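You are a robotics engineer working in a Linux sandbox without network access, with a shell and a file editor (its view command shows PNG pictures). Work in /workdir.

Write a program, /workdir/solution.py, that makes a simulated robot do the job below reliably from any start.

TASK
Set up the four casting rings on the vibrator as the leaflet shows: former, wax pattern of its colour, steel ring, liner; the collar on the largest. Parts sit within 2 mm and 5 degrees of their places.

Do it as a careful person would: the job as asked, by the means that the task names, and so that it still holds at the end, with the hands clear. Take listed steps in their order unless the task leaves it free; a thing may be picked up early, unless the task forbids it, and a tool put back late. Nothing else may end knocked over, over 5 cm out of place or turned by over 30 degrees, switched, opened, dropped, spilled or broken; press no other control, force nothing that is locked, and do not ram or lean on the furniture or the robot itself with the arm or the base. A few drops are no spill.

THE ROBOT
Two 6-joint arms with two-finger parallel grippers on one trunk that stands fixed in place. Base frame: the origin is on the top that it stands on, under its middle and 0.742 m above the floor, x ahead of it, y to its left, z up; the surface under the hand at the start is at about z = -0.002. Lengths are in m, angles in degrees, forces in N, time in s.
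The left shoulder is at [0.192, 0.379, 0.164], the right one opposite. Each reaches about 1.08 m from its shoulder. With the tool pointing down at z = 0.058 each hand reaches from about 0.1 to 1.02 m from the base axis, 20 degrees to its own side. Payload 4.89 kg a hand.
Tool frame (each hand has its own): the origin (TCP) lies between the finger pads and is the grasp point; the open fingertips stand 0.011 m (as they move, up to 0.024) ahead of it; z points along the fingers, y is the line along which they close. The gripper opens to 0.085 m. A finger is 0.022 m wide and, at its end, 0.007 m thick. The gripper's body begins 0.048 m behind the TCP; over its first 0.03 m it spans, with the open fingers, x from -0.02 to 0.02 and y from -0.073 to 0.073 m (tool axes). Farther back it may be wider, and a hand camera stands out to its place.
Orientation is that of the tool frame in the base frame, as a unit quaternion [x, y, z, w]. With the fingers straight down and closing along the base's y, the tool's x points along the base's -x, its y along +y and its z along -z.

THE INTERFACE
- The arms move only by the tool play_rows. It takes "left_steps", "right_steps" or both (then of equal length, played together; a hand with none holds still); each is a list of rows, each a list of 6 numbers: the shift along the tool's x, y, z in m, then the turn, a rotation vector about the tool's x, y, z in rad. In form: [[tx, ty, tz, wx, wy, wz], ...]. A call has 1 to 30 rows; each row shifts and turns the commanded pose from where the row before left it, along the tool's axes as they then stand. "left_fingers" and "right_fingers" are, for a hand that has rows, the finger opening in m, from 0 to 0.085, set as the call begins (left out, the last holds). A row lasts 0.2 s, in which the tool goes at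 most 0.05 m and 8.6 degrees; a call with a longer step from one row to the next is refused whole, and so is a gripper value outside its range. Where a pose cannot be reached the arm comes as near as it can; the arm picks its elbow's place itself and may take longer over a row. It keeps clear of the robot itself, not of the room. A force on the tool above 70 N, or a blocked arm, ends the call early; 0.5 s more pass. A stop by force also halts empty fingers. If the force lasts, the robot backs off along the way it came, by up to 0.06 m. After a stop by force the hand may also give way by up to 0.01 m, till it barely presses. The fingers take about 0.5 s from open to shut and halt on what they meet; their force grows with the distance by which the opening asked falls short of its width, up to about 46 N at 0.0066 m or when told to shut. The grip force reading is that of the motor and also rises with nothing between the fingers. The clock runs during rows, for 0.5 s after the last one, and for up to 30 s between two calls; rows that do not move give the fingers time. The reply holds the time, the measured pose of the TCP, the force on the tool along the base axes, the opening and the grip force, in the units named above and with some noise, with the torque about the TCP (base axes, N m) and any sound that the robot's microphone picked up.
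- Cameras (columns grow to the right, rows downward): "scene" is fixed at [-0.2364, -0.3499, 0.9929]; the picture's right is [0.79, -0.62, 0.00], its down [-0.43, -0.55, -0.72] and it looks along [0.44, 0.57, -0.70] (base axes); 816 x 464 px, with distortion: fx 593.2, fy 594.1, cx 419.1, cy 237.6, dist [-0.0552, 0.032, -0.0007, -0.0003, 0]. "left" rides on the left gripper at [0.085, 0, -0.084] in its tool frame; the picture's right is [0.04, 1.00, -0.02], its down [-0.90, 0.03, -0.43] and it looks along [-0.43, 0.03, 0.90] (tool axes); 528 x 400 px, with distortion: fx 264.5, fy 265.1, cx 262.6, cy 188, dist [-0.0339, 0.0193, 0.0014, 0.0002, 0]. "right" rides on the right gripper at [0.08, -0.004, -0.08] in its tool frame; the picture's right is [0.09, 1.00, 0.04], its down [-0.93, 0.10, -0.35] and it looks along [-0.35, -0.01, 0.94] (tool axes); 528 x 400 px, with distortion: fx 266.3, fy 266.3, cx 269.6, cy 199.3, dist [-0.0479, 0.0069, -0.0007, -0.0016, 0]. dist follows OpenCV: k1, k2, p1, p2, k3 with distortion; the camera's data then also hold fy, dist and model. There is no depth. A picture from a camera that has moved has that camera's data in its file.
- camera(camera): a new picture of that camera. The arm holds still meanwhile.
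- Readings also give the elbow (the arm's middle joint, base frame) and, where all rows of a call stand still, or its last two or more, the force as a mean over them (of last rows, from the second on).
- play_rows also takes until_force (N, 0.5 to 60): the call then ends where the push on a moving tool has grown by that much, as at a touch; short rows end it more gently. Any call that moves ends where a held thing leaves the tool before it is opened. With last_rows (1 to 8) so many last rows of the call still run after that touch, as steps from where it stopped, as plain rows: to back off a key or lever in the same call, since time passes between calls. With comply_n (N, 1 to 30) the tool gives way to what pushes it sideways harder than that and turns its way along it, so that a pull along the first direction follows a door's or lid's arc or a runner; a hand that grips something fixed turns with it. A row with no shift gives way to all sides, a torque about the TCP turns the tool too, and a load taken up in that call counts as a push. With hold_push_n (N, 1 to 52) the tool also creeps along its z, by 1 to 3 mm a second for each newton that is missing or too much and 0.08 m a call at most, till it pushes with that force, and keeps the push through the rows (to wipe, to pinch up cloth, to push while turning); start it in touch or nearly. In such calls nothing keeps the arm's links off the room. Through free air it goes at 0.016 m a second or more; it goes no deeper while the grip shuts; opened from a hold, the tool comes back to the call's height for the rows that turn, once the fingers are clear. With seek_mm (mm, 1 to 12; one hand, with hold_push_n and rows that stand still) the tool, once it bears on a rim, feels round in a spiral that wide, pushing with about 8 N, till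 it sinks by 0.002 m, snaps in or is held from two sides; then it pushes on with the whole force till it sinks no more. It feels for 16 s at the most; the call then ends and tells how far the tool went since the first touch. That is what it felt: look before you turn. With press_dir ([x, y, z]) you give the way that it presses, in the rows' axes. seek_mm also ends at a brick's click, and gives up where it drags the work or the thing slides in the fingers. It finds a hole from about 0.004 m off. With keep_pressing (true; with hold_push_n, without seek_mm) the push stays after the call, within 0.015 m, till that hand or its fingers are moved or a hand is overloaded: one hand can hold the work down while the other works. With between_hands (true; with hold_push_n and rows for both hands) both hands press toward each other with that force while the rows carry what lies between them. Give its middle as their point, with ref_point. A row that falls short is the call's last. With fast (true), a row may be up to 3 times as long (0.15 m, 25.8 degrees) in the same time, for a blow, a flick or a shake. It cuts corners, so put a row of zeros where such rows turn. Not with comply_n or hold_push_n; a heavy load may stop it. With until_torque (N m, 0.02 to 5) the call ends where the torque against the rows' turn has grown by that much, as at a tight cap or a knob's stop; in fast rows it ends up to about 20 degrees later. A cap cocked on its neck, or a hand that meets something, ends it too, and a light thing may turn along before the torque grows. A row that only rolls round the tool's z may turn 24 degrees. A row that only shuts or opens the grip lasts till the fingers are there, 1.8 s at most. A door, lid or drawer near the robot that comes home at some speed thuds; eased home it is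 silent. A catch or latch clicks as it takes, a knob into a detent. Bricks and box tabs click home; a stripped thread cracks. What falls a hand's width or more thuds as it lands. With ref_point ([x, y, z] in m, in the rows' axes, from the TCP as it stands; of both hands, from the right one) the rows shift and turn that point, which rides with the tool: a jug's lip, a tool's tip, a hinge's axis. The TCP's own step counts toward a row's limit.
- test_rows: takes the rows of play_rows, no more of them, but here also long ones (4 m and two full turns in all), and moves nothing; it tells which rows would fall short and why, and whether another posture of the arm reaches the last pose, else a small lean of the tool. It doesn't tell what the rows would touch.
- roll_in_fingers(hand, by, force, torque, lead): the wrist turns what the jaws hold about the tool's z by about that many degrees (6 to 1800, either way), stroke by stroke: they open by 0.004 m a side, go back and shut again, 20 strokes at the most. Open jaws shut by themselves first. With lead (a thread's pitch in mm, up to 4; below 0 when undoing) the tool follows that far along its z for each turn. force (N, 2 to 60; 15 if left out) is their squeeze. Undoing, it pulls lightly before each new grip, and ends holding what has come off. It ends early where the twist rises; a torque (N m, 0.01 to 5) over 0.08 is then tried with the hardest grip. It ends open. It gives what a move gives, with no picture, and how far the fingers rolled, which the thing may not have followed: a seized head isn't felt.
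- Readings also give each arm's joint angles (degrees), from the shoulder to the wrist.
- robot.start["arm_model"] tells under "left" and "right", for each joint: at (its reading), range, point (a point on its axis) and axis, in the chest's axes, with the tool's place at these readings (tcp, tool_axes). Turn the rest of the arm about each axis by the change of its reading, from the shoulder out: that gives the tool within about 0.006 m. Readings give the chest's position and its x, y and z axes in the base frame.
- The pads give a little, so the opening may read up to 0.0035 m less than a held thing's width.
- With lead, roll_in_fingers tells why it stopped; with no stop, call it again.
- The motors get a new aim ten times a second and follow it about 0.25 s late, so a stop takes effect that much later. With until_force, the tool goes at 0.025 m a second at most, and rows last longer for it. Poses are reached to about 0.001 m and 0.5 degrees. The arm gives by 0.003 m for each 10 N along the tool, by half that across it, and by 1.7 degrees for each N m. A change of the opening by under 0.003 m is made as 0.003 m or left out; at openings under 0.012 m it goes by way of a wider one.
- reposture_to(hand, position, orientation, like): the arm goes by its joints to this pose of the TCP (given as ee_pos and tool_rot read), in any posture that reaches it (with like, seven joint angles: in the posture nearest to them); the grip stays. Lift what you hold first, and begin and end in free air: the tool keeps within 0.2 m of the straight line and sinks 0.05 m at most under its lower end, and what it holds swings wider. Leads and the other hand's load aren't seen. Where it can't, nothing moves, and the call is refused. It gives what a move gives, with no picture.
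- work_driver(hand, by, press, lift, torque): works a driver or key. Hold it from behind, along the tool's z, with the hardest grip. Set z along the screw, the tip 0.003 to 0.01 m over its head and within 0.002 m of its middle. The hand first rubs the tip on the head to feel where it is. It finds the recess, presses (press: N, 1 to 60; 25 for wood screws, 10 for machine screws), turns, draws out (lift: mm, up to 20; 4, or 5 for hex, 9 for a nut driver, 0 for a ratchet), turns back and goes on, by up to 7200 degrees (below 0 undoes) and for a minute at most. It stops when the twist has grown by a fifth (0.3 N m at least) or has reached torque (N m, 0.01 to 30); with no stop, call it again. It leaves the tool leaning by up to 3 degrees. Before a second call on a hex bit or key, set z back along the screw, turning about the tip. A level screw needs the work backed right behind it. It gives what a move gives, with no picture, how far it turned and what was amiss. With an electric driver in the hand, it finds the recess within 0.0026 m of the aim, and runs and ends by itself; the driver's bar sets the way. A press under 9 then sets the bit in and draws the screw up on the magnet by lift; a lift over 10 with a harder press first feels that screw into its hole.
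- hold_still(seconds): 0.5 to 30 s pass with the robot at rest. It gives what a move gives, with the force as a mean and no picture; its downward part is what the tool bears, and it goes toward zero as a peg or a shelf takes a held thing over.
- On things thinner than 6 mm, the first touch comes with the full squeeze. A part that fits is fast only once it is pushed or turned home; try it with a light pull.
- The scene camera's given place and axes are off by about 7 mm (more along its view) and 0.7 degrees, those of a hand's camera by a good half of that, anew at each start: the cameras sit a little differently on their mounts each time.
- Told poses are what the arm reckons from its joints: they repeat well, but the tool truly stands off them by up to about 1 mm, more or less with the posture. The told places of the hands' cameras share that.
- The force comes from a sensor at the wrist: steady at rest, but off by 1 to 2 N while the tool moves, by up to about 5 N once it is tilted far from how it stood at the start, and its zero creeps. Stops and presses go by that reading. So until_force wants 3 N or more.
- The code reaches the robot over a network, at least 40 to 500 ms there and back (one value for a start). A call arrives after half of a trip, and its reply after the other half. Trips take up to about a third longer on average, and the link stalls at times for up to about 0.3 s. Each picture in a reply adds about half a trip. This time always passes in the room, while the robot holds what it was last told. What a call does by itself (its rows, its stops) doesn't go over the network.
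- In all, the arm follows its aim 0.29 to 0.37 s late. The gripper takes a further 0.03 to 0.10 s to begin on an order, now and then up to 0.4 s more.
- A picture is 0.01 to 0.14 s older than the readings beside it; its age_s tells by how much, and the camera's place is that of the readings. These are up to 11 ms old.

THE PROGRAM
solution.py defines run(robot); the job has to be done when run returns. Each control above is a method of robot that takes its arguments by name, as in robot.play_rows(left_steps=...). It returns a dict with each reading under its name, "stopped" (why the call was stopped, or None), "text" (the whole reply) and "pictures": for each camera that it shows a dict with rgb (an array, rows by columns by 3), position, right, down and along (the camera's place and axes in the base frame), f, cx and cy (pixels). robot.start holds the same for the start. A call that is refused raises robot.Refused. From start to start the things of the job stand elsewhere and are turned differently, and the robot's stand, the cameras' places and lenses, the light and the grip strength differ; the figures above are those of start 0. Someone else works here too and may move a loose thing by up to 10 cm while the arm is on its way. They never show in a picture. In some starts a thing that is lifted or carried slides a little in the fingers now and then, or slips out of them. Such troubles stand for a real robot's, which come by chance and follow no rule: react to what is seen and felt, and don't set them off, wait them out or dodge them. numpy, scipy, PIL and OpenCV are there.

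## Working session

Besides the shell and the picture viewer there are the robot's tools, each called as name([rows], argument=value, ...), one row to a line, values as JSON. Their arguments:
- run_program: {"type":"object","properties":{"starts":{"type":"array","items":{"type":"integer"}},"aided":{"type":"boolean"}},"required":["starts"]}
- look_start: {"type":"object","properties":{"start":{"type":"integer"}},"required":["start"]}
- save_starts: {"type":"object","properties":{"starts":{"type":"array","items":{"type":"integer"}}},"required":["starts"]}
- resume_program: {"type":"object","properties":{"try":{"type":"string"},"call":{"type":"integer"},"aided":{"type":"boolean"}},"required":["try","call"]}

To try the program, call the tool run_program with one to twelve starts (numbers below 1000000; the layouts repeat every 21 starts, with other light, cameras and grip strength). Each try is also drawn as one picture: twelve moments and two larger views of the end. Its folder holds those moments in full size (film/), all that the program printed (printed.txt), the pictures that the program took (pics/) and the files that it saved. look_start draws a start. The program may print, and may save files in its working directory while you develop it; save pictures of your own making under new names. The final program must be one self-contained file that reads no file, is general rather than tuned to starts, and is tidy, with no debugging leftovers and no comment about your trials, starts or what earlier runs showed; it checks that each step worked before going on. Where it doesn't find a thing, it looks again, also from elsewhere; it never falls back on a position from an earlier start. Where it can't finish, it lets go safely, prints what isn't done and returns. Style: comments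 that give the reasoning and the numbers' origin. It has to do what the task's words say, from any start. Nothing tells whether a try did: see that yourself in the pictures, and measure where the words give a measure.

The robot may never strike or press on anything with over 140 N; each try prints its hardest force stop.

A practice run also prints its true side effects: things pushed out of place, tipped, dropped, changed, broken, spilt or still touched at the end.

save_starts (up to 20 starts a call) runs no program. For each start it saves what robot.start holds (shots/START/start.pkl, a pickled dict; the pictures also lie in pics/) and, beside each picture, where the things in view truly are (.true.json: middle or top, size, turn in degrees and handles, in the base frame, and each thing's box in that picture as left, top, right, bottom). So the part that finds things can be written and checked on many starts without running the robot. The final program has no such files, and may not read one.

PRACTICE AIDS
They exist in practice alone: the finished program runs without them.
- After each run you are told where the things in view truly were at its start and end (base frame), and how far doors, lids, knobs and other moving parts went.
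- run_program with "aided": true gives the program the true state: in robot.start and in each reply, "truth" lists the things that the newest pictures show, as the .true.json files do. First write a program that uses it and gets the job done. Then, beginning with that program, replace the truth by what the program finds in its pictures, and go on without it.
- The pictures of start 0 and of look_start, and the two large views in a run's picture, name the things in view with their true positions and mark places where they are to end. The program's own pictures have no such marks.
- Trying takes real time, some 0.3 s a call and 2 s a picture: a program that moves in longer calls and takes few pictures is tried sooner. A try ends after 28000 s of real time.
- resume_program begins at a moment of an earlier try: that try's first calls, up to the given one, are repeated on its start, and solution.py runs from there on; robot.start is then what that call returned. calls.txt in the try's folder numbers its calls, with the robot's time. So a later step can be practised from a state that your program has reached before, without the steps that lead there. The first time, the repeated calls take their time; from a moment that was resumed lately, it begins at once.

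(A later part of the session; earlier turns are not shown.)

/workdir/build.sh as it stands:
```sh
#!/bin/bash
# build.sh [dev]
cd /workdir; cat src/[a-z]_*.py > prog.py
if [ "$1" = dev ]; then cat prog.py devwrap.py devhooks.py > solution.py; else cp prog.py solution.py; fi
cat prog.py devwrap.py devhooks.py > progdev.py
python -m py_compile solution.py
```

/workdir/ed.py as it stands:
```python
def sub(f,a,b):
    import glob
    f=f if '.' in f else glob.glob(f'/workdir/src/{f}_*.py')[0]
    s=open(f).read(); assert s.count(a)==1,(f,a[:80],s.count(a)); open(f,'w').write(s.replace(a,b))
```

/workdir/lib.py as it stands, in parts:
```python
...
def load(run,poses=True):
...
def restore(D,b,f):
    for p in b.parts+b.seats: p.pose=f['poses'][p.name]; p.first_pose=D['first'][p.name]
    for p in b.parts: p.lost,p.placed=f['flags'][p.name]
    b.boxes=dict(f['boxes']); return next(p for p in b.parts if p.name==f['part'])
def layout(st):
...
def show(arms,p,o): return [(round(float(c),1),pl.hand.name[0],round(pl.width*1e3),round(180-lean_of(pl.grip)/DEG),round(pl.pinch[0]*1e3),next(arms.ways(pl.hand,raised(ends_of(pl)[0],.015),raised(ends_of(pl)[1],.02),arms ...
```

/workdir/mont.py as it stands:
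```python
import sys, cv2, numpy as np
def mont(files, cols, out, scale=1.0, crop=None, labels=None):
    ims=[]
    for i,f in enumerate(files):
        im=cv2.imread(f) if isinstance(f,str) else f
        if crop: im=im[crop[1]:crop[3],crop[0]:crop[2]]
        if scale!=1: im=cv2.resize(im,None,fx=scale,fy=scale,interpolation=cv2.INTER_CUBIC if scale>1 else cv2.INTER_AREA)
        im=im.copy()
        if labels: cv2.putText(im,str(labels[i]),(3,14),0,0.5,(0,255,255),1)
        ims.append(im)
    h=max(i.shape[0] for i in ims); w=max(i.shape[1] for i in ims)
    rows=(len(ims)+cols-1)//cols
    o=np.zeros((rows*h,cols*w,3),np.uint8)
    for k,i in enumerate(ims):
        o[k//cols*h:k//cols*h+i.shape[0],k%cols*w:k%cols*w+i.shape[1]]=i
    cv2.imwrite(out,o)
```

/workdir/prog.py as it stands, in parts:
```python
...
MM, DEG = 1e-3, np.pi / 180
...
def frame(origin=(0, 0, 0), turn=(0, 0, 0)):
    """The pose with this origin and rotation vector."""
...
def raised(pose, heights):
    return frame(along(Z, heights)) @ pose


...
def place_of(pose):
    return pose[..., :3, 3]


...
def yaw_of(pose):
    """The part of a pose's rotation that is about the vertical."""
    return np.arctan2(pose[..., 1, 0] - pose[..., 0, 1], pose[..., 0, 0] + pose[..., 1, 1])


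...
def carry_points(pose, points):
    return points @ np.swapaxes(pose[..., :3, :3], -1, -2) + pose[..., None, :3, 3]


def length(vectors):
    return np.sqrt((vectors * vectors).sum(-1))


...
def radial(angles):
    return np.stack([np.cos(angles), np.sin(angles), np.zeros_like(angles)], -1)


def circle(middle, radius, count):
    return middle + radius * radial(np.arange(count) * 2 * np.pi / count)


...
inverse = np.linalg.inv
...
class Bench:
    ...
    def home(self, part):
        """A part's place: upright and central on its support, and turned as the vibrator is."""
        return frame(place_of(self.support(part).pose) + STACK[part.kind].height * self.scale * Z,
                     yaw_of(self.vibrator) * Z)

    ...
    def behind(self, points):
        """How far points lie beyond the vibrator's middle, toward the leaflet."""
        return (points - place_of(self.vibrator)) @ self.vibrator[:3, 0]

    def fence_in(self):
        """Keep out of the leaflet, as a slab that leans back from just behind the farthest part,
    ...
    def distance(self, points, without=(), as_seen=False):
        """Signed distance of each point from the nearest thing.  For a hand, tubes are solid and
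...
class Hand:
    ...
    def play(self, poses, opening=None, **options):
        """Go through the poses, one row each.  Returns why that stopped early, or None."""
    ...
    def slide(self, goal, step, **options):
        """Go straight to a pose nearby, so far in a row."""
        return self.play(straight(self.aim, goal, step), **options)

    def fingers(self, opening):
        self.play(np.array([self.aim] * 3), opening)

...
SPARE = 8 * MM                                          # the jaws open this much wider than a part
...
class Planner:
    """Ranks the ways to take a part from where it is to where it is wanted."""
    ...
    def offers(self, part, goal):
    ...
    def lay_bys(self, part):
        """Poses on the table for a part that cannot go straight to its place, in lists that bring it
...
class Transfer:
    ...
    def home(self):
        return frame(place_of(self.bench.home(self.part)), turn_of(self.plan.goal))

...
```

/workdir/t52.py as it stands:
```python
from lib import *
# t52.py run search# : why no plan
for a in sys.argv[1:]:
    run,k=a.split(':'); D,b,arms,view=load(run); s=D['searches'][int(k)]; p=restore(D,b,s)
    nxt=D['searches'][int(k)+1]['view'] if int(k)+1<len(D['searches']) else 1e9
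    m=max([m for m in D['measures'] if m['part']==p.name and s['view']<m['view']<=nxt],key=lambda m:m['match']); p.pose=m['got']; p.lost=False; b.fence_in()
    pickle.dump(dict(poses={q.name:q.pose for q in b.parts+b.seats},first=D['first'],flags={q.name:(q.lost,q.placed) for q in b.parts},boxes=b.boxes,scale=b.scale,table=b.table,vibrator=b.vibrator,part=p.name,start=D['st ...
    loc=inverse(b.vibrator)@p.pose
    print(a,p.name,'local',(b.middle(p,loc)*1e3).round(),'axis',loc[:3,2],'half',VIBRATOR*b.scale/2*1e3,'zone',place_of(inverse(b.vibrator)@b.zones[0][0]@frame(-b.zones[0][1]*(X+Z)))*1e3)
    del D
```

```bash
cd /workdir && export OMP_NUM_THREADS=1; cat > t57.py <<'E'
from lib import *
import re
for run in sys.argv[1:]:
    D=pickle.load(open(f'runs/{run}/log.pkl','rb')); i=int(re.search(r'collar.*180->90.* call (\d+)',open(f'runs/{run}/out.txt').read())[1])
    for j,(n,k,o) in enumerate(D['calls'][i+10:i+26]):
        if n=='play_rows': t={t['name']:t for t in o.get('truth',[])}.get('orange overflow collar'); print(i+10+j,o['left_ee_pos'],o['left_grip_width'],o['left_grasp_force'],t and (t['centre'],t['tilt']))
E
python t57.py 024_start111; python t52.py 024_start112:1 024_start112:3 024_start113:3 024_start116:2 024_start116:4 | cut -c1-140
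```

```text
1007 [0.4511, 0.5101, 0.0272] 0.0084 0.1 None
1008 [0.4511, 0.5101, 0.0272] 0.0064 0.1 None
1009 [0.4511, 0.5101, 0.0271] 0.0092 0.1 None
1010 [0.4511, 0.5101, 0.0271] 0.0059 0.0 None
1011 [0.4511, 0.5101, 0.0271] 0.0079 0.1 None
1012 [0.4511, 0.5102, 0.0271] 0.0055 1.4 None
1013 [0.4511, 0.5102, 0.027] 0.0079 0.1 None
1014 [0.4511, 0.5101, 0.027] 0.0055 0.1 None
1015 [0.4511, 0.5101, 0.027] 0.0077 0.0 None
1016 [0.4511, 0.5102, 0.0269] 0.0055 40.7 None
1017 [0.4507, 0.5099, 0.0415] 0.0055 41.3 None
1019 [0.2485, 0.2264, 0.1795] 0.0053 40.2 None
1020 [0.1708, 0.2133, 0.0609] 0.0053 41.1 None
1021 [0.1696, 0.2134, 0.0412] 0.0053 40.8 None
1022 [0.1696, 0.2134, 0.0412] 0.0209 0.1 None
024_start112:1 medium blue former local [-124.   29.   12.] axis [ 0.02 -0.02 -1.  ] half [78.53 82.94 28.71] zone [185.95   0.     0.  ]
024_start112:3 small green pattern local [-85.  44.   0.] axis [0.17 0.36 0.92] half [78.53 82.94 28.71] zone [185.95   0.     0.  ]
024_start113:3 medium blue pattern local [100. -22.   6.] axis [0.21 0.97 0.16] half [83.86 88.58 30.66] zone [175.82  -0.     0.  ]
024_start116:2 mini yellow pattern local [-30.  51.  76.] axis [-0.82  0.55 -0.17] half [81.62 86.21 29.84] zone [177.43  -0.     0.  ]
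024_start116:4 medium blue pattern local [93. 18.  6.] axis [-0.24  0.97 -0.01] half [81.62 86.21 29.84] zone [177.43  -0.     0.  ]
```

```bash
cd /workdir && export OMP_NUM_THREADS=1; cat > t58.py <<'E'
from lib import *
import re,gc
for d in sorted(glob.glob('runs/0*_start*')):
    run=d[5:]
    if int(run[:3])<19 or run[:3] in('021','022'): continue
    txt=open(d+'/out.txt').read()
    ms=re.findall(r'The (\w+ \w+ \w+): it (?:is not where it was seen|has been moved).\n(?:.*\n)*?  SEARCH#(\d+) \1 True placed False \[(.*?)\]',txt)
    if not ms: continue
    D,b,arms,view=load(run)
    for name,k,pos in ms:
        p=restore(D,b,D['searches'][int(k)]); pos=np.array(pos.split(),float)/1000; c=circle([*pos[:2],b.table+.1],p.radius*b.scale,36); 
        t=b.table; b.table=-1; c[:,2]=t+.01; g=b.distance(c,[p],as_seen=True).min(); b.table=t
        print(run[:3],run[9:],name.split()[0][:3],p.kind,'by',round(length((pos-place_of(p.first_pose))[:2])*1e3),'gap',round(g*1e3),'local',(carry_points(inverse(b.vibrator),pos[None])[0,:2]*1e3).round(),end=' | ')
    del D,view; gc.collect()
E
python t58.py
```

```text
019 21 min former by 54 gap 13 local [-86. 150.] | 019 22 med former by 85 gap 16 local [-129.   29.] | 019 24 lar liner by 96 gap 74 local [  78. -183.] | 019 27 lar former by 30 gap 11 local [ 27. 145.] | 019 34 min liner by 96 gap 82 local [-146. -236.] | 019 37 sma former by 69 gap 51 local [154.  42.] | 020 30 min former by 53 gap 55 local [-163.    8.] | 020 38 med former by 58 gap 14 local [-89. 118.] | 020 39 med liner by 72 gap 121 local [  10. -221.] | 023 101 sma former by 59 gap 29 local [135. 142.] | 023 104 lar collar by 79 gap 47 local [150. 120.] | 023 106 sma former by 66 gap 11 local [121.  36.] | 023 107 lar ring by 55 gap 29 local [166.   6.] | 023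 108 med former by 84 gap 49 local [-168.  191.] | 
```

```bash
cd /workdir && export OMP_NUM_THREADS=1; python - <<'E'
from ed import sub
sub('h','''        """Returns whether the part went in.  Later attempts are made a little to each side."""
        mouth = self.bench.mouth(self.part)
        aside = 0.6 * MM * np.sqrt(max(attempt - 1, 0)) * radial(np.array(attempt * 2.4))
''','''        """Returns whether the part went in.  Later attempts are made a little to each side: least
        with a ring, which is measured well but has as little as 0.4 mm of play."""
        mouth, pitch = self.bench.mouth(self.part), (0.2 if self.part.kind == "ring" else 0.6) * MM
        aside = pitch * np.sqrt(max(attempt - 1, 0)) * radial(np.array(attempt * 2.4))
''')
sub('h','''        # A finger inside the collar needs more room, since the wall curves round it.
        hand.fingers(self.plan.width + SPARE + 6 * MM * (self.part.kind == "collar"))
        hand.slide(raised(hand.aim, 0.035), 0.005)
''','''        # The collar's wall curves round the finger inside it, which has to leave along its length.
        inside = self.part.kind == "collar"
        hand.fingers(self.plan.width + SPARE + 6 * MM * inside)
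        if inside:
            hand.slide(hand.aim @ frame(-0.02 * Z), 0.004)
        hand.slide(raised(hand.aim, 0.035), 0.005)
''')
E
bash build.sh dev; cat > t59.py <<'E'
from lib import *
rng=np.random.default_rng(int(sys.argv[1])); t0=time.time(); n=0
while time.time()-t0<float(sys.argv[2]):
    st=rng.choice([1,2,3,4,5,6,8,10,11,12,13,14,15,16]); b,arms=layout(st); arms.resting=lambda h:h is not arms.hands[0]
    i=rng.choice([0,1,2,3]*3+list(range(8,17))); p=b.parts[i]
    for q in b.parts[:i]: q.pose=b.home(q); q.placed=True
    for _ in range(200):
        pos=place_of(p.pose)+rng.uniform(.03,.1)*radial(np.array(rng.uniform(0,6.283)))
        c=np.vstack([circle(pos+.01*Z,f*p.radius*b.scale,36) for f in (1,.5)]); t=b.table; b.table=-1; g=b.distance(c,[p],as_seen=True).min(); b.table=t
        if g>.01 and b.behind(pos)+p.radius<.195 and length((pos-arms.hands[0].shoulder)[:2])>.1+p.radius: break
    else: continue
    p.pose=frame(pos,yaw_of(p.pose)*Z); b.fence_in(); P=Planner(arms); o=P.offers(p,b.home(p)); n+=1
    s=show(arms,p,o)
    if not o or s[0][0]>22 or not s[0][-1]:
        lb=None
        if not o: lb=[show(arms,p,P.offers(p,g))[:1] for goals in P.lay_bys(p) for g in goals]
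        print(st,p.name,(carry_points(inverse(b.vibrator),pos[None])[0,:2]*1e3).round(),'foot',round(length((pos-arms.hands[0].shoulder)[:2])*1e3),'gap',round(g*1e3),s[:1],lb,flush=True)
print('n',n)
E
python t59.py 1 500 > tmp/o1 & python t59.py 2 500 > tmp/o2; wait; cat tmp/o1 tmp/o2
```

```text
8 medium blue former [-199.  226.] foot 195 gap 77 [(11.5, 'l', 55, 24, 7, False)] None
3 medium blue former [-163.  186.] foot 180 gap 43 [(12.1, 'l', 53, 24, 7, False)] None
12 medium blue former [-153.  183.] foot 185 gap 40 [(12.4, 'l', 50, 24, 7, False)] None
n 120
16 medium blue former [-129.  176.] foot 175 gap 13 [(12.5, 'l', 52, 24, 7, False)] None
11 medium blue former [-154.  148.] foot 177 gap 44 [(12.1, 'l', 53, 24, 7, False)] None
2 mini yellow former [-129.  150.] foot 193 gap 28 [(8.3, 'l', 40, 16, 0, False)] None
12 mini yellow former [-88. 157.] foot 220 gap 11 [(7.4, 'l', 37, 16, 0, False)] None
15 medium blue former [-191.  173.] foot 166 gap 74 [(13.2, 'l', 52, 24, 7, False)] None
2 medium blue former [-136.  163.] foot 195 gap 20 [(11.8, 'l', 53, 24, 7, False)] None
16 medium blue former [-157.  190.] foot 171 gap 40 [(12.7, 'l', 52, 24, 7, False)] None
n 117
```

```bash
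cd /workdir && ls && cat build.sh && cat devhooks.py && wc -l src/*.py
```

```text
__pycache__
base_dev.py
build.sh
devhooks.py
devwrap.py
dig.py
ed.py
exp1.py
kin0.py
lib.py
meas1.py
meas2.py
mont.py
pics
prog.py
progdev.py
rep.sh
runs
shots
solution.py
src
src_019
src_020
src_022
start0
t1.py
t10.py
t11.py
t12.py
t13.py
t14.py
t15.py
t16.py
t17.py
t18.py
t19.py
t2.py
t20.py
t21.py
t22.py
t23.py
t24.py
t25.py
t26.py
t27.py
t28.py
t29.py
t3.py
t30.py
t31.py
t32.py
t33.py
t34.py
t35.py
t36.py
t37.py
t4.py
t40.py
t41.py
t42.py
t43.py
t44.py
t45.py
t46.py
t47.py
t48.py
t49.py
t5.py
t50.py
t51.py
t52.py
t53.py
t54.py
t55.py
t56.py
t57.py
t58.py
t59.py
t6.py
t7.py
t8.py
t9.py
tmp
vis0.py
#!/bin/bash
# build.sh [dev]
cd /workdir; cat src/[a-z]_*.py > prog.py
if [ "$1" = dev ]; then cat prog.py devwrap.py devhooks.py > solution.py; else cp prog.py solution.py; fi
cat prog.py devwrap.py devhooks.py > progdev.py
python -m py_compile solution.py
def _tname(p):
    return {'former':f'{p.colour} rubber former','pattern':f'{p.colour} wax pattern','ring':f'{SIZES[p.size]} casting ring','liner':f'{SIZES[p.size]} ring liner','collar':'orange overflow collar'}.get(p.kind)
def _d(a, b):
    m = inverse(a) @ b; return f'{(place_of(m)*1000).round(1)}{(turn_of(m)/DEG).round(1)}'
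def _truth(p, pose):
    t = DEV['truth'].get(_tname(p))
    if not t or len(DEV['calls']) - t['call'] > 0: return ''
    c = DEV['bench'].middle(p, pose)
    return f" T{((np.array([*t['centre'][:2], t['foot_top_z'][0]]) - [*c[:2], pose[2,3]])*1000).round(1)} tilt {t['tilt']} yaw {t['yaw']+90}"
def _hook(cls, name):
    def deco(f):
        old = getattr(cls, name); setattr(cls, name, lambda s, *a, **k: f(old, s, *a, **k))
    return deco
@_hook(Surveyor, 'survey')
def _(old, s):
    DEV['bench'] = s.bench; DEV['quiet'] = True
    try: old(s)
    finally: DEV['hands'] = {h.name: (h.mount, h.offset) for h in s.arms.hands}; DEV['quiet'] = False
    DEV['first'] = {p.name: p.pose for p in s.bench.parts + s.bench.seats}
    print('scale', round(s.bench.scale, 4), 'table', round(s.bench.table, 4), 'yaw', round(yaw_of(s.bench.vibrator)/DEG, 1), 'missing', [p.name for p in s.bench.parts if p.pose is None])
@_hook(Transfer, 'pick')
def _(old, s):
    t = s.part.pose @ inverse(s.plan.grip)
    print(f"== {s.part.name} {s.hand.name} w {s.plan.width*1000:.1f} tilt {180-lean_of(s.plan.grip)/DEG:.0f} pinch {s.plan.pinch[0]*1000:.0f} lean {lean_of(s.plan.start)/DEG:.0f}->{lean_of(s.plan.goal)/DEG:.0f} yaw {yaw_of(t@DOWN)/DEG:.0f}->{yaw_of(s.plan.goal@inverse(s.plan.grip)@DOWN)/DEG:.0f} call {len(DEV['calls'])} t {s.hand.link.readings['time']}")
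    return old(s)
@_hook(Transfer, 'close')
def _(old, s):
    try: old(s)
    finally: print(f"  close under {(s.plan.width-s.hand.asked)*1000:.2f} read {(s.hand.opening-s.plan.width)*1000:.1f} F {s.hand.reading('grasp_force')}")
for _n in ('insert', 'insert_liner'):
  @_hook(Transfer, _n)
  def _(old, s, attempt):
    n = len(DEV['calls']); r = old(s, attempt)
    print(f"  insert {r} #{attempt} height {s.height()*1000:.1f} mouth {s.bench.mouth(s.part)*1000:.1f} stops", [(o['stopped'][11:17], o[s.hand.name+'_ee_pos'][2]) for c, k, o in DEV['calls'][n:] if o.get('stopped')])
    return r
@_hook(Finder, 'near')
def _(old, s, pose, play, pivot=None, trials=600):
    r = old(s, pose, play, pivot, trials)
    if not DEV.get('quiet', True):
        f = frame(place_of(pose)) if pivot is None else pivot
        print(f"  {'see ' if pivot is None else 'held'} v{DEV['views']-1} {s.part.kind} m {r.match:.2f} {_d(f, r.pose @ inverse(pose) @ f)}{_truth(s.part, r.pose)}")
        DEV.setdefault('fits', []).append(dict(view=DEV['views']-1, n=len(s.views), part=s.part.name, pose=pose, play=play, pivot=pivot, shape=s.shape, got=r.pose, match=r.match, poses={p.name: p.pose for p in s.bench.parts + s.bench.seats}, boxes=dict(s.bench.boxes)))
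    return r
def _state(b): return dict(poses={p.name: p.pose for p in b.parts + b.seats}, flags={p.name: (p.lost, p.placed) for p in b.parts}, boxes=dict(b.boxes), view=DEV['views'], call=len(DEV['calls']))
def _tt(p):
    t = DEV['truth'].get(_tname(p))
    return f" T{(np.array(t['centre'])*1000).round()} tilt {t['tilt']} age {len(DEV['calls'])-t['call']}" if t else ''
@_hook(Search, 'run')
def _(old, s):
    DEV['quiet'] = True; DEV.setdefault('searches', []).append(dict(_state(s.bench), part=s.part.name)); c = _time.process_time()
    try: r = old(s)
    finally: DEV['quiet'] = False
    p = s.part; print(f"  SEARCH#{len(DEV['searches'])-1} {p.name} {r} placed {p.placed}", r and (s.bench.middle(p, p.pose)*1000).round(), r and round(lean_of(p.pose)/DEG), _tt(p), 'cpu', round(_time.process_time()-c))
    return r
@_hook(Search, '_measure')
def _(old, s, lead, views):
    r = old(s, lead, views); DEV.setdefault('measures', []).append(dict(_state(s.bench), part=s.part.name, lead=lead, n=len(views), got=r.pose, match=r.match))
    print(f"  measure#{len(DEV['measures'])-1} v{DEV['views']-1} m {r.match:.2f} {(s.bench.middle(s.part, r.pose)*1000).round()} lean {lean_of(r.pose)/DEG:.0f}")
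    return r
@_hook(Finder, 'among')
def _(old, s, *a):
    q = DEV.get('quiet', True); DEV['quiet'] = True
    try: return old(s, *a)
    finally: DEV['quiet'] = q
@_hook(Surveyor, 'review')
def _(old, s):
    was = [p for p in s.bench.parts if p.placed]; old(s); print('  REVIEW lost:', [p.name for p in was if not p.placed])
@_hook(Surveyor, 'check_loose_parts')
def _(old, s):
    DEV['quiet'] = True; print('  LOOSE')
    try: old(s)
    finally: DEV['quiet'] = False
DROPS = dict(former=.5, pattern=.85)
DRILL = True
@_hook(Job, 'assemble')
def _(old, s, parts):
    if DRILL:
        parts = [p for p in parts if p.kind in ('former', 'pattern') or p.size == 0]
        if all(p.placed for p in parts) or DEV.setdefault('rounds', []).count(len(parts)): return
        DEV['rounds'].append(len(parts)); c = parts[-1]
        if c.kind == 'collar': c.pose = s.bench.end_for_end(c, c.pose); parts = [c]
    return old(s, parts)
_rng = np.random.default_rng()
@_hook(Arms, 'travel')
def _(old, s, hand, goal, opening=None):
    p = hand.held
    if p and length(place_of(goal) - place_of(hand.aim)) > .06 and p.name not in DEV.setdefault('dropped', []):
        DEV['dropped'].append(p.name)
        if _rng.random() < DROPS.get(p.kind, 0):
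            way = s.way_to(hand, goal)
            if way is not None:
                hand.play(way[:1 + int(_rng.random() ** 1.5 * (len(way) - 1))]); w = hand.asked; hand.play(hand.aim[None], min(w + .018, .085)); hand.fingers(w)
                print('  PRACTICE DROP', (place_of(hand.pose @ hand.grip)*1000).round()); raise Stopped('dropped')
    return old(s, hand, goal, opening)
   115 src/a_base.py
   276 src/b_kit.py
   317 src/c_vision.py
   206 src/d_robot.py
   157 src/e_moves.py
   304 src/f_survey.py
   210 src/g_plan.py
   269 src/h_transfer.py
    63 src/i_job.py
     4 src/z_run.py
  1921 total
```

```bash
cd /workdir && cat src/a_*.py src/b_*.py src/i_*.py src/z_*.py
```

```text
"""Set up the four casting rings on the vibrator, as the leaflet shows.

The hand cameras are first calibrated on the vibrator's four coloured seats, which also gives
the height of the table and the size of the kit.  Every part is then found by fitting its known
outline to the pictures.  For each part the program chooses a hand and a grip that clear
everything around, looks again just before gripping, measures the part in the fingers and its
place on the vibrator, lowers it in under a force guard and looks at the result.

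Poses are 4 x 4 matrices in the base frame; most functions also take stacks of them.  Lengths
are in m and angles in rad; MM and DEG convert.
"""
import itertools
from collections import namedtuple

import cv2
import numpy as np
from scipy.optimize import least_squares
from scipy.spatial.transform import Rotation
from scipy.special import erf

MM, DEG = 1e-3, np.pi / 180
X, Y, Z = np.eye(3)


# ------------------------------------------------------------------------------------ geometry

def frame(origin=(0, 0, 0), turn=(0, 0, 0)):
    """The pose with this origin and rotation vector."""
    origin, turn = np.broadcast_arrays(np.asarray(origin, float), np.asarray(turn, float))
    pose = np.zeros(origin.shape[:-1] + (4, 4))
    matrices = Rotation.from_rotvec(turn.reshape(-1, 3).copy()).as_matrix()
    pose[..., :3, :3] = matrices.reshape(turn.shape + (3,))
    pose[..., :3, 3] = origin
    pose[..., 3, 3] = 1
    return pose


def along(axis, amounts):
    return np.multiply.outer(amounts, axis)


def turned(axis, angles):
    return frame(turn=along(axis, angles))


def raised(pose, heights):
    return frame(along(Z, heights)) @ pose


def nudged(pose, pivot, motions):
    """A pose after shifts and turns (six numbers each) in the axes of a pivot."""
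    return pivot @ frame(motions[..., :3], motions[..., 3:]) @ np.linalg.inv(pivot) @ pose


def place_of(pose):
    return pose[..., :3, 3]


def turn_of(pose):
    return Rotation.from_matrix(pose[..., :3, :3]).as_rotvec()


def yaw_of(pose):
    """The part of a pose's rotation that is about the vertical."""
    return np.arctan2(pose[..., 1, 0] - pose[..., 0, 1], pose[..., 0, 0] + pose[..., 1, 1])


def lean_of(pose):
    return np.arccos(np.clip(pose[..., 2, 2], -1, 1))


def carry_points(pose, points):
    return points @ np.swapaxes(pose[..., :3, :3], -1, -2) + pose[..., None, :3, 3]


def length(vectors):
    return np.sqrt((vectors * vectors).sum(-1))


def unit(vectors):
    return vectors / (length(vectors)[..., None] + 1e-12)


def radial(angles):
    return np.stack([np.cos(angles), np.sin(angles), np.zeros_like(angles)], -1)


def circle(middle, radius, count):
    return middle + radius * radial(np.arange(count) * 2 * np.pi / count)


def wrapped(angles):
    return (angles + np.pi) % (2 * np.pi) - np.pi


def grid(middle, reach, step):
    """The points of a level square grid that lie within reach of its middle."""
    ticks = np.arange(-int(reach / step), int(reach / step) + 1) * step
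    offsets = np.stack(np.meshgrid(ticks, ticks, [0.0]), -1).reshape(-1, 3)
    return middle + offsets[length(offsets) <= reach]


def box_distance(excess):
    """Signed distance from a box, given how far a point lies beyond each pair of its faces."""
    return length(np.maximum(excess, 0)) + np.minimum(excess.max(-1), 0)


def rod_distance(points, start, end):
    rod, offsets = (end - start)[..., None, :], points - start[..., None, :]
    share = np.clip((offsets * rod).sum(-1) / (rod * rod).sum(-1), 0, 1)
    return length(offsets - share[..., None] * rod)


inverse = np.linalg.inv


# ------------------------------------------------------------------------------------- the kit
# Sizes are those of a kit of scale 1, measured on the parts with a calibrated camera.  The whole
# kit is some percent larger or smaller; that one scale is found at each start.

COLOURS = ("red", "blue", "green", "yellow")            # the leaflet's code, largest set first
SIZES = ("large", "medium", "small", "mini")
SEAT_PLACES = np.array([[1, 1, 0], [1, -1, 0], [-1, 1, 0], [-1, -1, 0]]) * [40.17, 42.17, 0] * MM
VIBRATOR = np.array([160, 169, 58.5]) * MM              # up to the top of its plate
RACK_PIECE = np.array([44, 30, 20]) * MM                # the rack's share of one pattern
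LEAFLET_HEIGHT, LEAFLET_LEAN = 0.29, 28 * DEG           # it stands behind the kit, leaning back
LEAFLET_FOOT = (0.12, 0.21)                             # least and most from the vibrator's middle
LEAFLET_DEPTH = 0.18                                    # with its stand; the wall is right behind
SIDE_WALL = (frame(-1.52 * Y), np.array([2, 1, 2]))     # it begins beside the right arm's foot plate
OTHER_WORK = 0.04                                       # the height of the dental model and its racks
RACK_FOOT = 12 * MM                                     # a racked pattern's tip over the table

# What each kind of part goes on, and the height of its foot over the foot of that.
Joint = namedtuple("Joint", "support height")
STACK = {"former": Joint("seat", 0.0), "pattern": Joint("former", 11 * MM),
         "ring": Joint("former", 5.6 * MM), "liner": Joint("ring", 0.0), "collar": Joint("ring", 46 * MM)}

SOCKET = np.array([5.3, 1.8, 19.0]) * MM                # top of a former's cone: radius, wall, height

# A pattern is a peg, a hub and 1 to 4 tooth-shaped heads, each given by (radius, height) along
# its side.  The heads stand evenly round the axis, the first toward the vibrator's -y, as in the
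# leaflet's view from above.
PEG = np.array([[1.2, 0], [2.6, 1.2], [3, 2.8], [3, 8]]) * MM
HUB = np.array([[5.5, 7.7], [5.5, 16.4]]) * MM
HEAD = np.array([[2, 23.4], [4.05, 24.9], [4.4, 27.3], [4.2, 30.9], [3.3, 32]]) * MM
HEAD_SPREAD = np.array([8.7, 6.75, 5.1, 0]) * MM

# An outline is a list of short pieces of edge.  Each has a point on the edge (outer), one on the
# part's own side of it (inner) and the step to the next piece.  On a rim, inner is an edge too.
Outline = namedtuple("Outline", "outer inner step rim seen")


def joined(pieces):
    pieces = [(outer, inner, np.broadcast_to(step, outer.shape),
               np.broadcast_to(rim, outer.shape[:2]), np.broadcast_to(seen, outer.shape[:2]))
              for outer, inner, step, rim, seen in pieces]
    return Outline(*(np.concatenate(field, 1) for field in zip(*pieces)))


class Part:
    """A part or seat.  Its pose has the origin at its foot and z along its axis."""

    def __init__(self, kind, size):
        self.kind, self.size = kind, size
        self.colour = {"ring": "steel", "liner": "white", "collar": "orange"}.get(kind, COLOURS[size])
        self.name = f"{SIZES[size]} {self.colour} {kind}"
        radius, height = 25 - 3.2 * size, 54 - 3 * size         # of the set's steel ring
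        self.radius, self.wall, self.height = MM * np.array({
            "seat": (radius + 8.93, 3.15, 4.9),
            "former": (radius + 4.26, 2.8, 14.8),
            "pattern": (max(HEAD_SPREAD[size] / MM + 4.5, 5.5), 20, 32),
            "ring": (radius, 1.8, height),
            "liner": (radius - 2.1, 1.45, height - 3),
            "collar": (29.0, 3.1, 22)}[kind])
        # A chamfer makes the edge of the foot show so far in and up.
        self.chamfer = np.array({"seat": (0, 1.4), "former": (0.4, 0.3)}.get(kind, (0, 0))) * MM
        self.pose = self.first_pose = None                      # where it was last and first seen
        self.lost, self.placed = True, False

    def heads(self):
        count = 4 - self.size
        return HEAD_SPREAD[self.size] * radial(np.arange(count) * 2 * np.pi / count - np.pi / 2)

    def twist(self, yaws):
        """What is left of turns about the axis, once those that change nothing are taken off."""
        count = len(self.heads())
        return wrapped(yaws * count) / count if self.kind == "pattern" and count > 1 else 0 * yaws

    def attitudes(self):
        """Turns that cover the ways it can come to rest, closely enough for a fit to start from."""
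        if self.kind == "pattern":
            count = len(self.heads())
            ends, leans, yaws = (0, 180), (28, 55, 82), np.arange(0, 360, 22.5)
            rolls = np.arange(3 if count > 1 else 1) * 120 / count
        elif self.kind == "former":
            ends, leans, yaws, rolls = (0, 180), (90,), np.arange(0, 360, 15), (0,)
        else:                                                   # a plain tube's ends are alike
            ends, leans, yaws, rolls = (0,), (90,), np.arange(0, 180, 15), (0,)
        angles = np.array([*itertools.product((0,), ends, rolls), *itertools.product(yaws, leans, rolls)]) * DEG
        return turned(Z, angles[:, 0]) @ turned(Y, angles[:, 1]) @ turned(Z, angles[:, 2])

    def outline(self, eyes, count):
        """The edges seen from each of the eyes (own axes), with count pieces to a full rim."""
        return (self._pattern_outline if self.kind == "pattern" else self._tube_outline)(eyes, count)

    def _tube_outline(self, eyes, count):
        bearing = np.arctan2(eyes[:, 1:2], eyes[:, :1])
        flank = np.arccos(np.minimum(self.radius / (length(eyes[:, None, :2]) + 1e-9), 1))

        def end(radius, wall, height, up, pieces, hollow=True):
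            angles = (np.arange(pieces) + 0.5) * 2 * np.pi / pieces - np.pi
            out = radial(bearing + angles)
            facing = (eyes[:, 2:] - height) * up > 0.25 * length(eyes)[:, None]
            outer = radius * out + height * Z
            inner = outer - np.where(facing[..., None], wall * out, 3 * MM * up * Z)
            step = out[..., [1, 0, 2]] * ((Y - X) * 2 * np.pi * radius / pieces)
            return outer, inner, step, facing & hollow, facing | (np.abs(angles) < flank)

        pieces = [end(self.radius, self.wall, self.height, 1, count),
                  end(self.radius - self.chamfer[0], self.wall, self.chamfer[1], -1, count, self.kind != "former")]
        steps = int(count * self.height / (3 * np.pi * self.radius))
        for side in (-1, 1) if steps else ():
            levels = along(Z, (np.arange(steps) + 0.5) * self.height / steps)
            outer = self.radius * radial(bearing + side * flank) + levels
            inner = self.radius * radial(bearing + side * (flank - 0.6)) + levels
            pieces.append((outer, inner, Z * self.height / steps, False, flank > 0.6))
        if self.kind == "former":
            outer, inner, step, facing, _ = end(*SOCKET, 1, count // 4)
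            pieces.append((outer, inner, step, facing, facing))
        return joined(pieces)

    def _pattern_outline(self, eyes, count):
        lumps = [(0 * Z, PEG), (0 * Z, HUB)] + [(foot, HEAD) for foot in self.heads()]
        middles = np.array([foot + side[:, 1].mean() * Z for foot, side in lumps])
        radii = np.array([side[:, 0].max() for _, side in lumps])
        angles = np.arange(count // 3) * 2 * np.pi / (count // 3)
        pieces = []
        for index, (foot, side) in enumerate(lumps):
            # A convex lump's outline is its farthest point in each direction across the sight.
            sight = unit(middles[index] - eyes)[:, None]
            across = unit(np.cross(sight, Z + 1e-6 * X))
            out = np.cos(angles)[:, None] * across + np.sin(angles)[:, None] * np.cross(sight, across)
            level = out * (X + Y)
            corner = side[(np.stack([length(level), out[..., 2]], -1) @ side.T).argmax(-1)]
            outer = foot + corner[..., :1] * unit(level) + corner[..., 1:] * Z
            # For what they hide of each other, the lumps count as balls.
            rays, others = unit(outer - eyes[:, None]), middles - eyes[:, None]
            ranges = length(others)[:, None]
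            misses = ranges ** 2 - (rays @ np.swapaxes(others, 1, 2)) ** 2
            free = ((misses > (1.17 * radii) ** 2) | (ranges >= ranges[..., index, None])).all(-1)
            step = np.cross(sight, out) * radii[index] * angles[1]
            pieces.append((outer, outer - 2.5 * MM * out, step, False, free))
        return joined(pieces)


class Bench:
    """What is known of the table and of all that stands on it."""

    def __init__(self):
        self.scale, self.table = 1.0, 0.0
        self.seats = [Part("seat", size) for size in range(4)]
        # The leaflet's steps in their order; within a step it goes from mini to large.
        self.parts = [Part(kind, size) for kind in ("former", "pattern", "ring", "liner")
                      for size in (3, 2, 1, 0)] + [Part("collar", 0)]
        self.vibrator = None
        self.boxes = {}                                         # name: (middle pose, half sizes)
        # Boxes to keep out of.  At first that is everything lower than a standing leaflet.
        self.zones = [(frame(), np.array([2, 2, LEAFLET_HEIGHT])), SIDE_WALL]

    def support(self, part):
        return next(other for other in self.seats + self.parts
                    if (other.kind, other.size) == (STACK[part.kind].support, part.size))

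    def is_due(self, part):
        """Whether all that comes before a part in its set is in place."""
        earlier = self.parts[:self.parts.index(part)]
        return self.support(part).pose is not None and all(other.placed for other in earlier
                                                           if other.size == part.size)

    def home(self, part):
        """A part's place: upright and central on its support, and turned as the vibrator is."""
        return frame(place_of(self.support(part).pose) + STACK[part.kind].height * self.scale * Z,
                     yaw_of(self.vibrator) * Z)

    def is_home(self, part, pose):
        """Whether a part is within the task's 2 mm and 5 degrees, less the error of measuring."""
        miss = inverse(self.home(part)) @ pose
        return (length(self.middle(part, miss)[:2]) < 1.7 * MM and abs(place_of(miss)[2]) < 2.5 * MM
                and lean_of(miss) < 4 * DEG and abs(part.twist(yaw_of(miss))) < 4.5 * DEG)

    def is_near_home(self, part, pose):
        return length(place_of(pose) - place_of(self.home(part))) < 8 * MM

    def is_covered(self, part):
        """Whether a placed part has another on it, be that in its own place, askew or astray."""
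        later = self.parts[self.parts.index(part) + 1:]
        return any(length((self.middle(other, other.pose) - place_of(part.pose))[:2]) < 0.025
                   for other in self.parts if other.pose is not None and (other in later or not other.placed))

    def mouth(self, part):
        """How high over its place a part first meets its support."""
        top = SOCKET[2] if part.kind == "pattern" else self.support(part).height
        return (top - STACK[part.kind].height) * self.scale

    def overhead(self, part):
        """How high over its place it passes clear; a ring also has the pattern to pass."""
        pattern = (STACK["pattern"].height + HEAD[-1, 1] - STACK["ring"].height) * self.scale
        return (pattern if part.kind == "ring" else self.mouth(part)) + 19 * MM

    def sized(self, pose):
        """The map from a part's sizes at scale 1 to the base frame."""
        return pose * [self.scale, self.scale, self.scale, 1]

    def stand_box(self, name, place, size):
        """Note a box on the table, turned as the vibrator is."""
        half = size * self.scale / 2
        self.boxes[name] = frame([*place[:2], self.table + half[2]], yaw_of(self.vibrator) * Z), half

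    def behind(self, points):
        """How far points lie beyond the vibrator's middle, toward the leaflet."""
        return (points - place_of(self.vibrator)) @ self.vibrator[:3, 0]

    def fence_in(self):
        """Keep out of the leaflet, as a slab that leans back from just behind the farthest part,
        of the walls, and of the other work on the table, which lies to the right of the kit."""
        reached = [place_of(inverse(self.vibrator) @ frame(self.middle(part, pose))) * (X - Y) + part.radius
                   for part in self.parts for pose in (part.pose, part.first_pose) if pose is not None]
        behind, right, _ = np.max(reached + [VIBRATOR / 2], 0)
        behind = np.clip(behind + 0.015, *LEAFLET_FOOT)
        half = np.array([0.15, 1.0, LEAFLET_HEIGHT / 2 / np.cos(LEAFLET_LEAN)])
        self.zones = [(self.vibrator @ frame(behind * X, LEAFLET_LEAN * Y) @ frame(half * (X + Z)), half),
                      (self.vibrator @ frame((behind + LEAFLET_DEPTH + 1) * X), np.array([1, 2, 2])), SIDE_WALL,
                      (self.vibrator @ frame(-(right + 0.04 + 1) * Y), np.array([1, 1, OTHER_WORK]))]

    def distance(self, points, without=(), as_seen=False):
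        """Signed distance of each point from the nearest thing.  For a hand, tubes are solid and
        the zones count; as seen, neither holds."""
        shape, points = points.shape[:-1], points.reshape(-1, 3)
        nearest = points[:, 2] - self.table
        for pose, half in list(self.boxes.values()) + ([] if as_seen else self.zones):
            local = carry_points(inverse(pose), points)
            nearest = np.minimum(nearest, box_distance(np.abs(local) - half))
        for part in self.seats + self.parts:
            if part.pose is None or part in without:
                continue
            bound = np.hypot(part.radius, part.height) * self.scale
            near = np.flatnonzero(length(points - place_of(part.pose)) - bound < nearest)
            local = carry_points(inverse(self.sized(part.pose)), points[near])
            beyond = length(local[:, :2]) - part.radius
            if as_seen:
                beyond = np.maximum(beyond, -part.wall - beyond)
            excess = np.stack([beyond, np.abs(local[:, 2] - part.height / 2) - part.height / 2], -1)
            nearest[near] = np.minimum(nearest[near], box_distance(excess) * self.scale)
        return nearest.reshape(shape)

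    def middle(self, part, pose):
        return place_of(pose) + pose[..., :3, 2] * part.height * self.scale / 2

    def has_room(self, part, pose):
        """Whether a part could be there without sharing the place of another loose one."""
        room = np.ones(pose.shape[:-2], bool)
        for other in self.parts:
            if not (other is part or other.lost or other.placed):
                apart = length(self.middle(part, pose) - self.middle(other, other.pose))
                room &= apart > 0.7 * (part.radius + other.radius) * self.scale
        return room

    def upright(self, part, place, yaw):
        """Of the yaws at which a part looks the same, this takes the one nearest the vibrator's."""
        return frame(place, (yaw_of(self.vibrator) + part.twist(yaw - yaw_of(self.vibrator))) * Z)

    def about_middle(self, part, middles, turns):
        return frame(middles) @ turns @ frame(-part.height * self.scale / 2 * Z)

    def end_for_end(self, part, pose):
        return pose @ frame(part.height * self.scale * Z, np.pi * X)

    def floor(self, part, spots):
        """Where a falling part would be stopped at each spot: as far down as a ball gets that
        is as thick as the part."""
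        radius = min(part.radius, part.height / 2) * self.scale
        balls = spots * (X + Y) + (self.table + 0.2) * Z
        for _ in range(25):
            balls = balls - along(Z, self.distance(balls, [part], as_seen=True) - 0.6 * radius)
        return balls - 0.6 * radius * Z

    def hides(self, eye, points, part):
        """Which points of a part lie behind something else.  Steps are finer than any wall."""
        rays = along(unit(eye - points), np.arange(2, 110, 1.3) * MM)
        return (self.distance(points + rays, [part], as_seen=True) < 0).any(0)



class Job:
    ROUNDS, TRIES = 3, 6                                # over all parts, and for one part in a round

    def __init__(self, robot):
        self.bench = Bench()
        self.arms = Arms(robot, self.bench)
        self.surveyor, self.planner = Surveyor(self.arms), Planner(self.arms)

    @staticmethod
    def succeeds(subject, step, *arguments):
        try:
            step(*arguments)
        except Setback as setback:
            print(f"{subject}: {setback}.")
            return False
        return True

    def attempt(self, part):
        """One try at a part.  Raises a Setback only if another try would change nothing."""
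        if part.lost and not Search(self.surveyor, part).run():
            raise Setback("it cannot be found")
        if part.placed:
            return
        plan, step = self.planner.choose(part, [self.bench.home(part)]), Transfer.fit
        if plan is None:
            # It is hemmed in or on its head, so it is first put down where there is room.
            plans = (self.planner.choose(part, goals) for goals in self.planner.lay_bys(part))
            plan, step = next(filter(None, plans), None), Transfer.set_aside
        if plan is None:
            raise Setback("neither hand can get at it")
        transfer = Transfer(self.arms, part, plan)
        if not self.succeeds(f"The {part.name}", step, transfer):
            self.succeeds("Backing out", transfer.back_out)
            self.succeeds("Looking round", self.take_stock, transfer)

    def take_stock(self, transfer):
        """A part that fell may have struck the work; an empty hand may have met a moved part."""
        if transfer.lifted:
            Search(self.surveyor, transfer.part).run()
            self.surveyor.review()
        else:
            self.surveyor.check_loose_parts()

    def assemble(self, parts):
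        """Work through the parts in the leaflet's order, always at the first that is not in place."""
        tries = dict.fromkeys(parts, self.TRIES)
        while due := [part for part in tries if tries[part] and not part.placed and self.bench.is_due(part)]:
            part = due[0]
            tries[part] = tries[part] - 1 if self.succeeds(f"The {part.name}", self.attempt, part) else 0
        self.succeeds("Looking over the work", self.surveyor.review)

    def run(self):
        if any(self.succeeds("The survey", self.surveyor.survey) for _ in range(self.ROUNDS)):
            # The collar hides its set and is easily knocked askew, so the rest is finished first.
            for parts in [self.bench.parts[:-1]] * self.ROUNDS + [self.bench.parts] * 2:
                if not all(part.placed for part in parts):
                    self.assemble(parts)
        for hand in self.arms.hands:
            self.succeeds("Drawing back", self.arms.rest, hand)
        missing = [part.name for part in self.bench.parts if not part.placed]
        print(f"Not in place: {', '.join(missing)}." if missing else "All four casting rings are set up.")


def run(robot):
    Job(robot).run()
```

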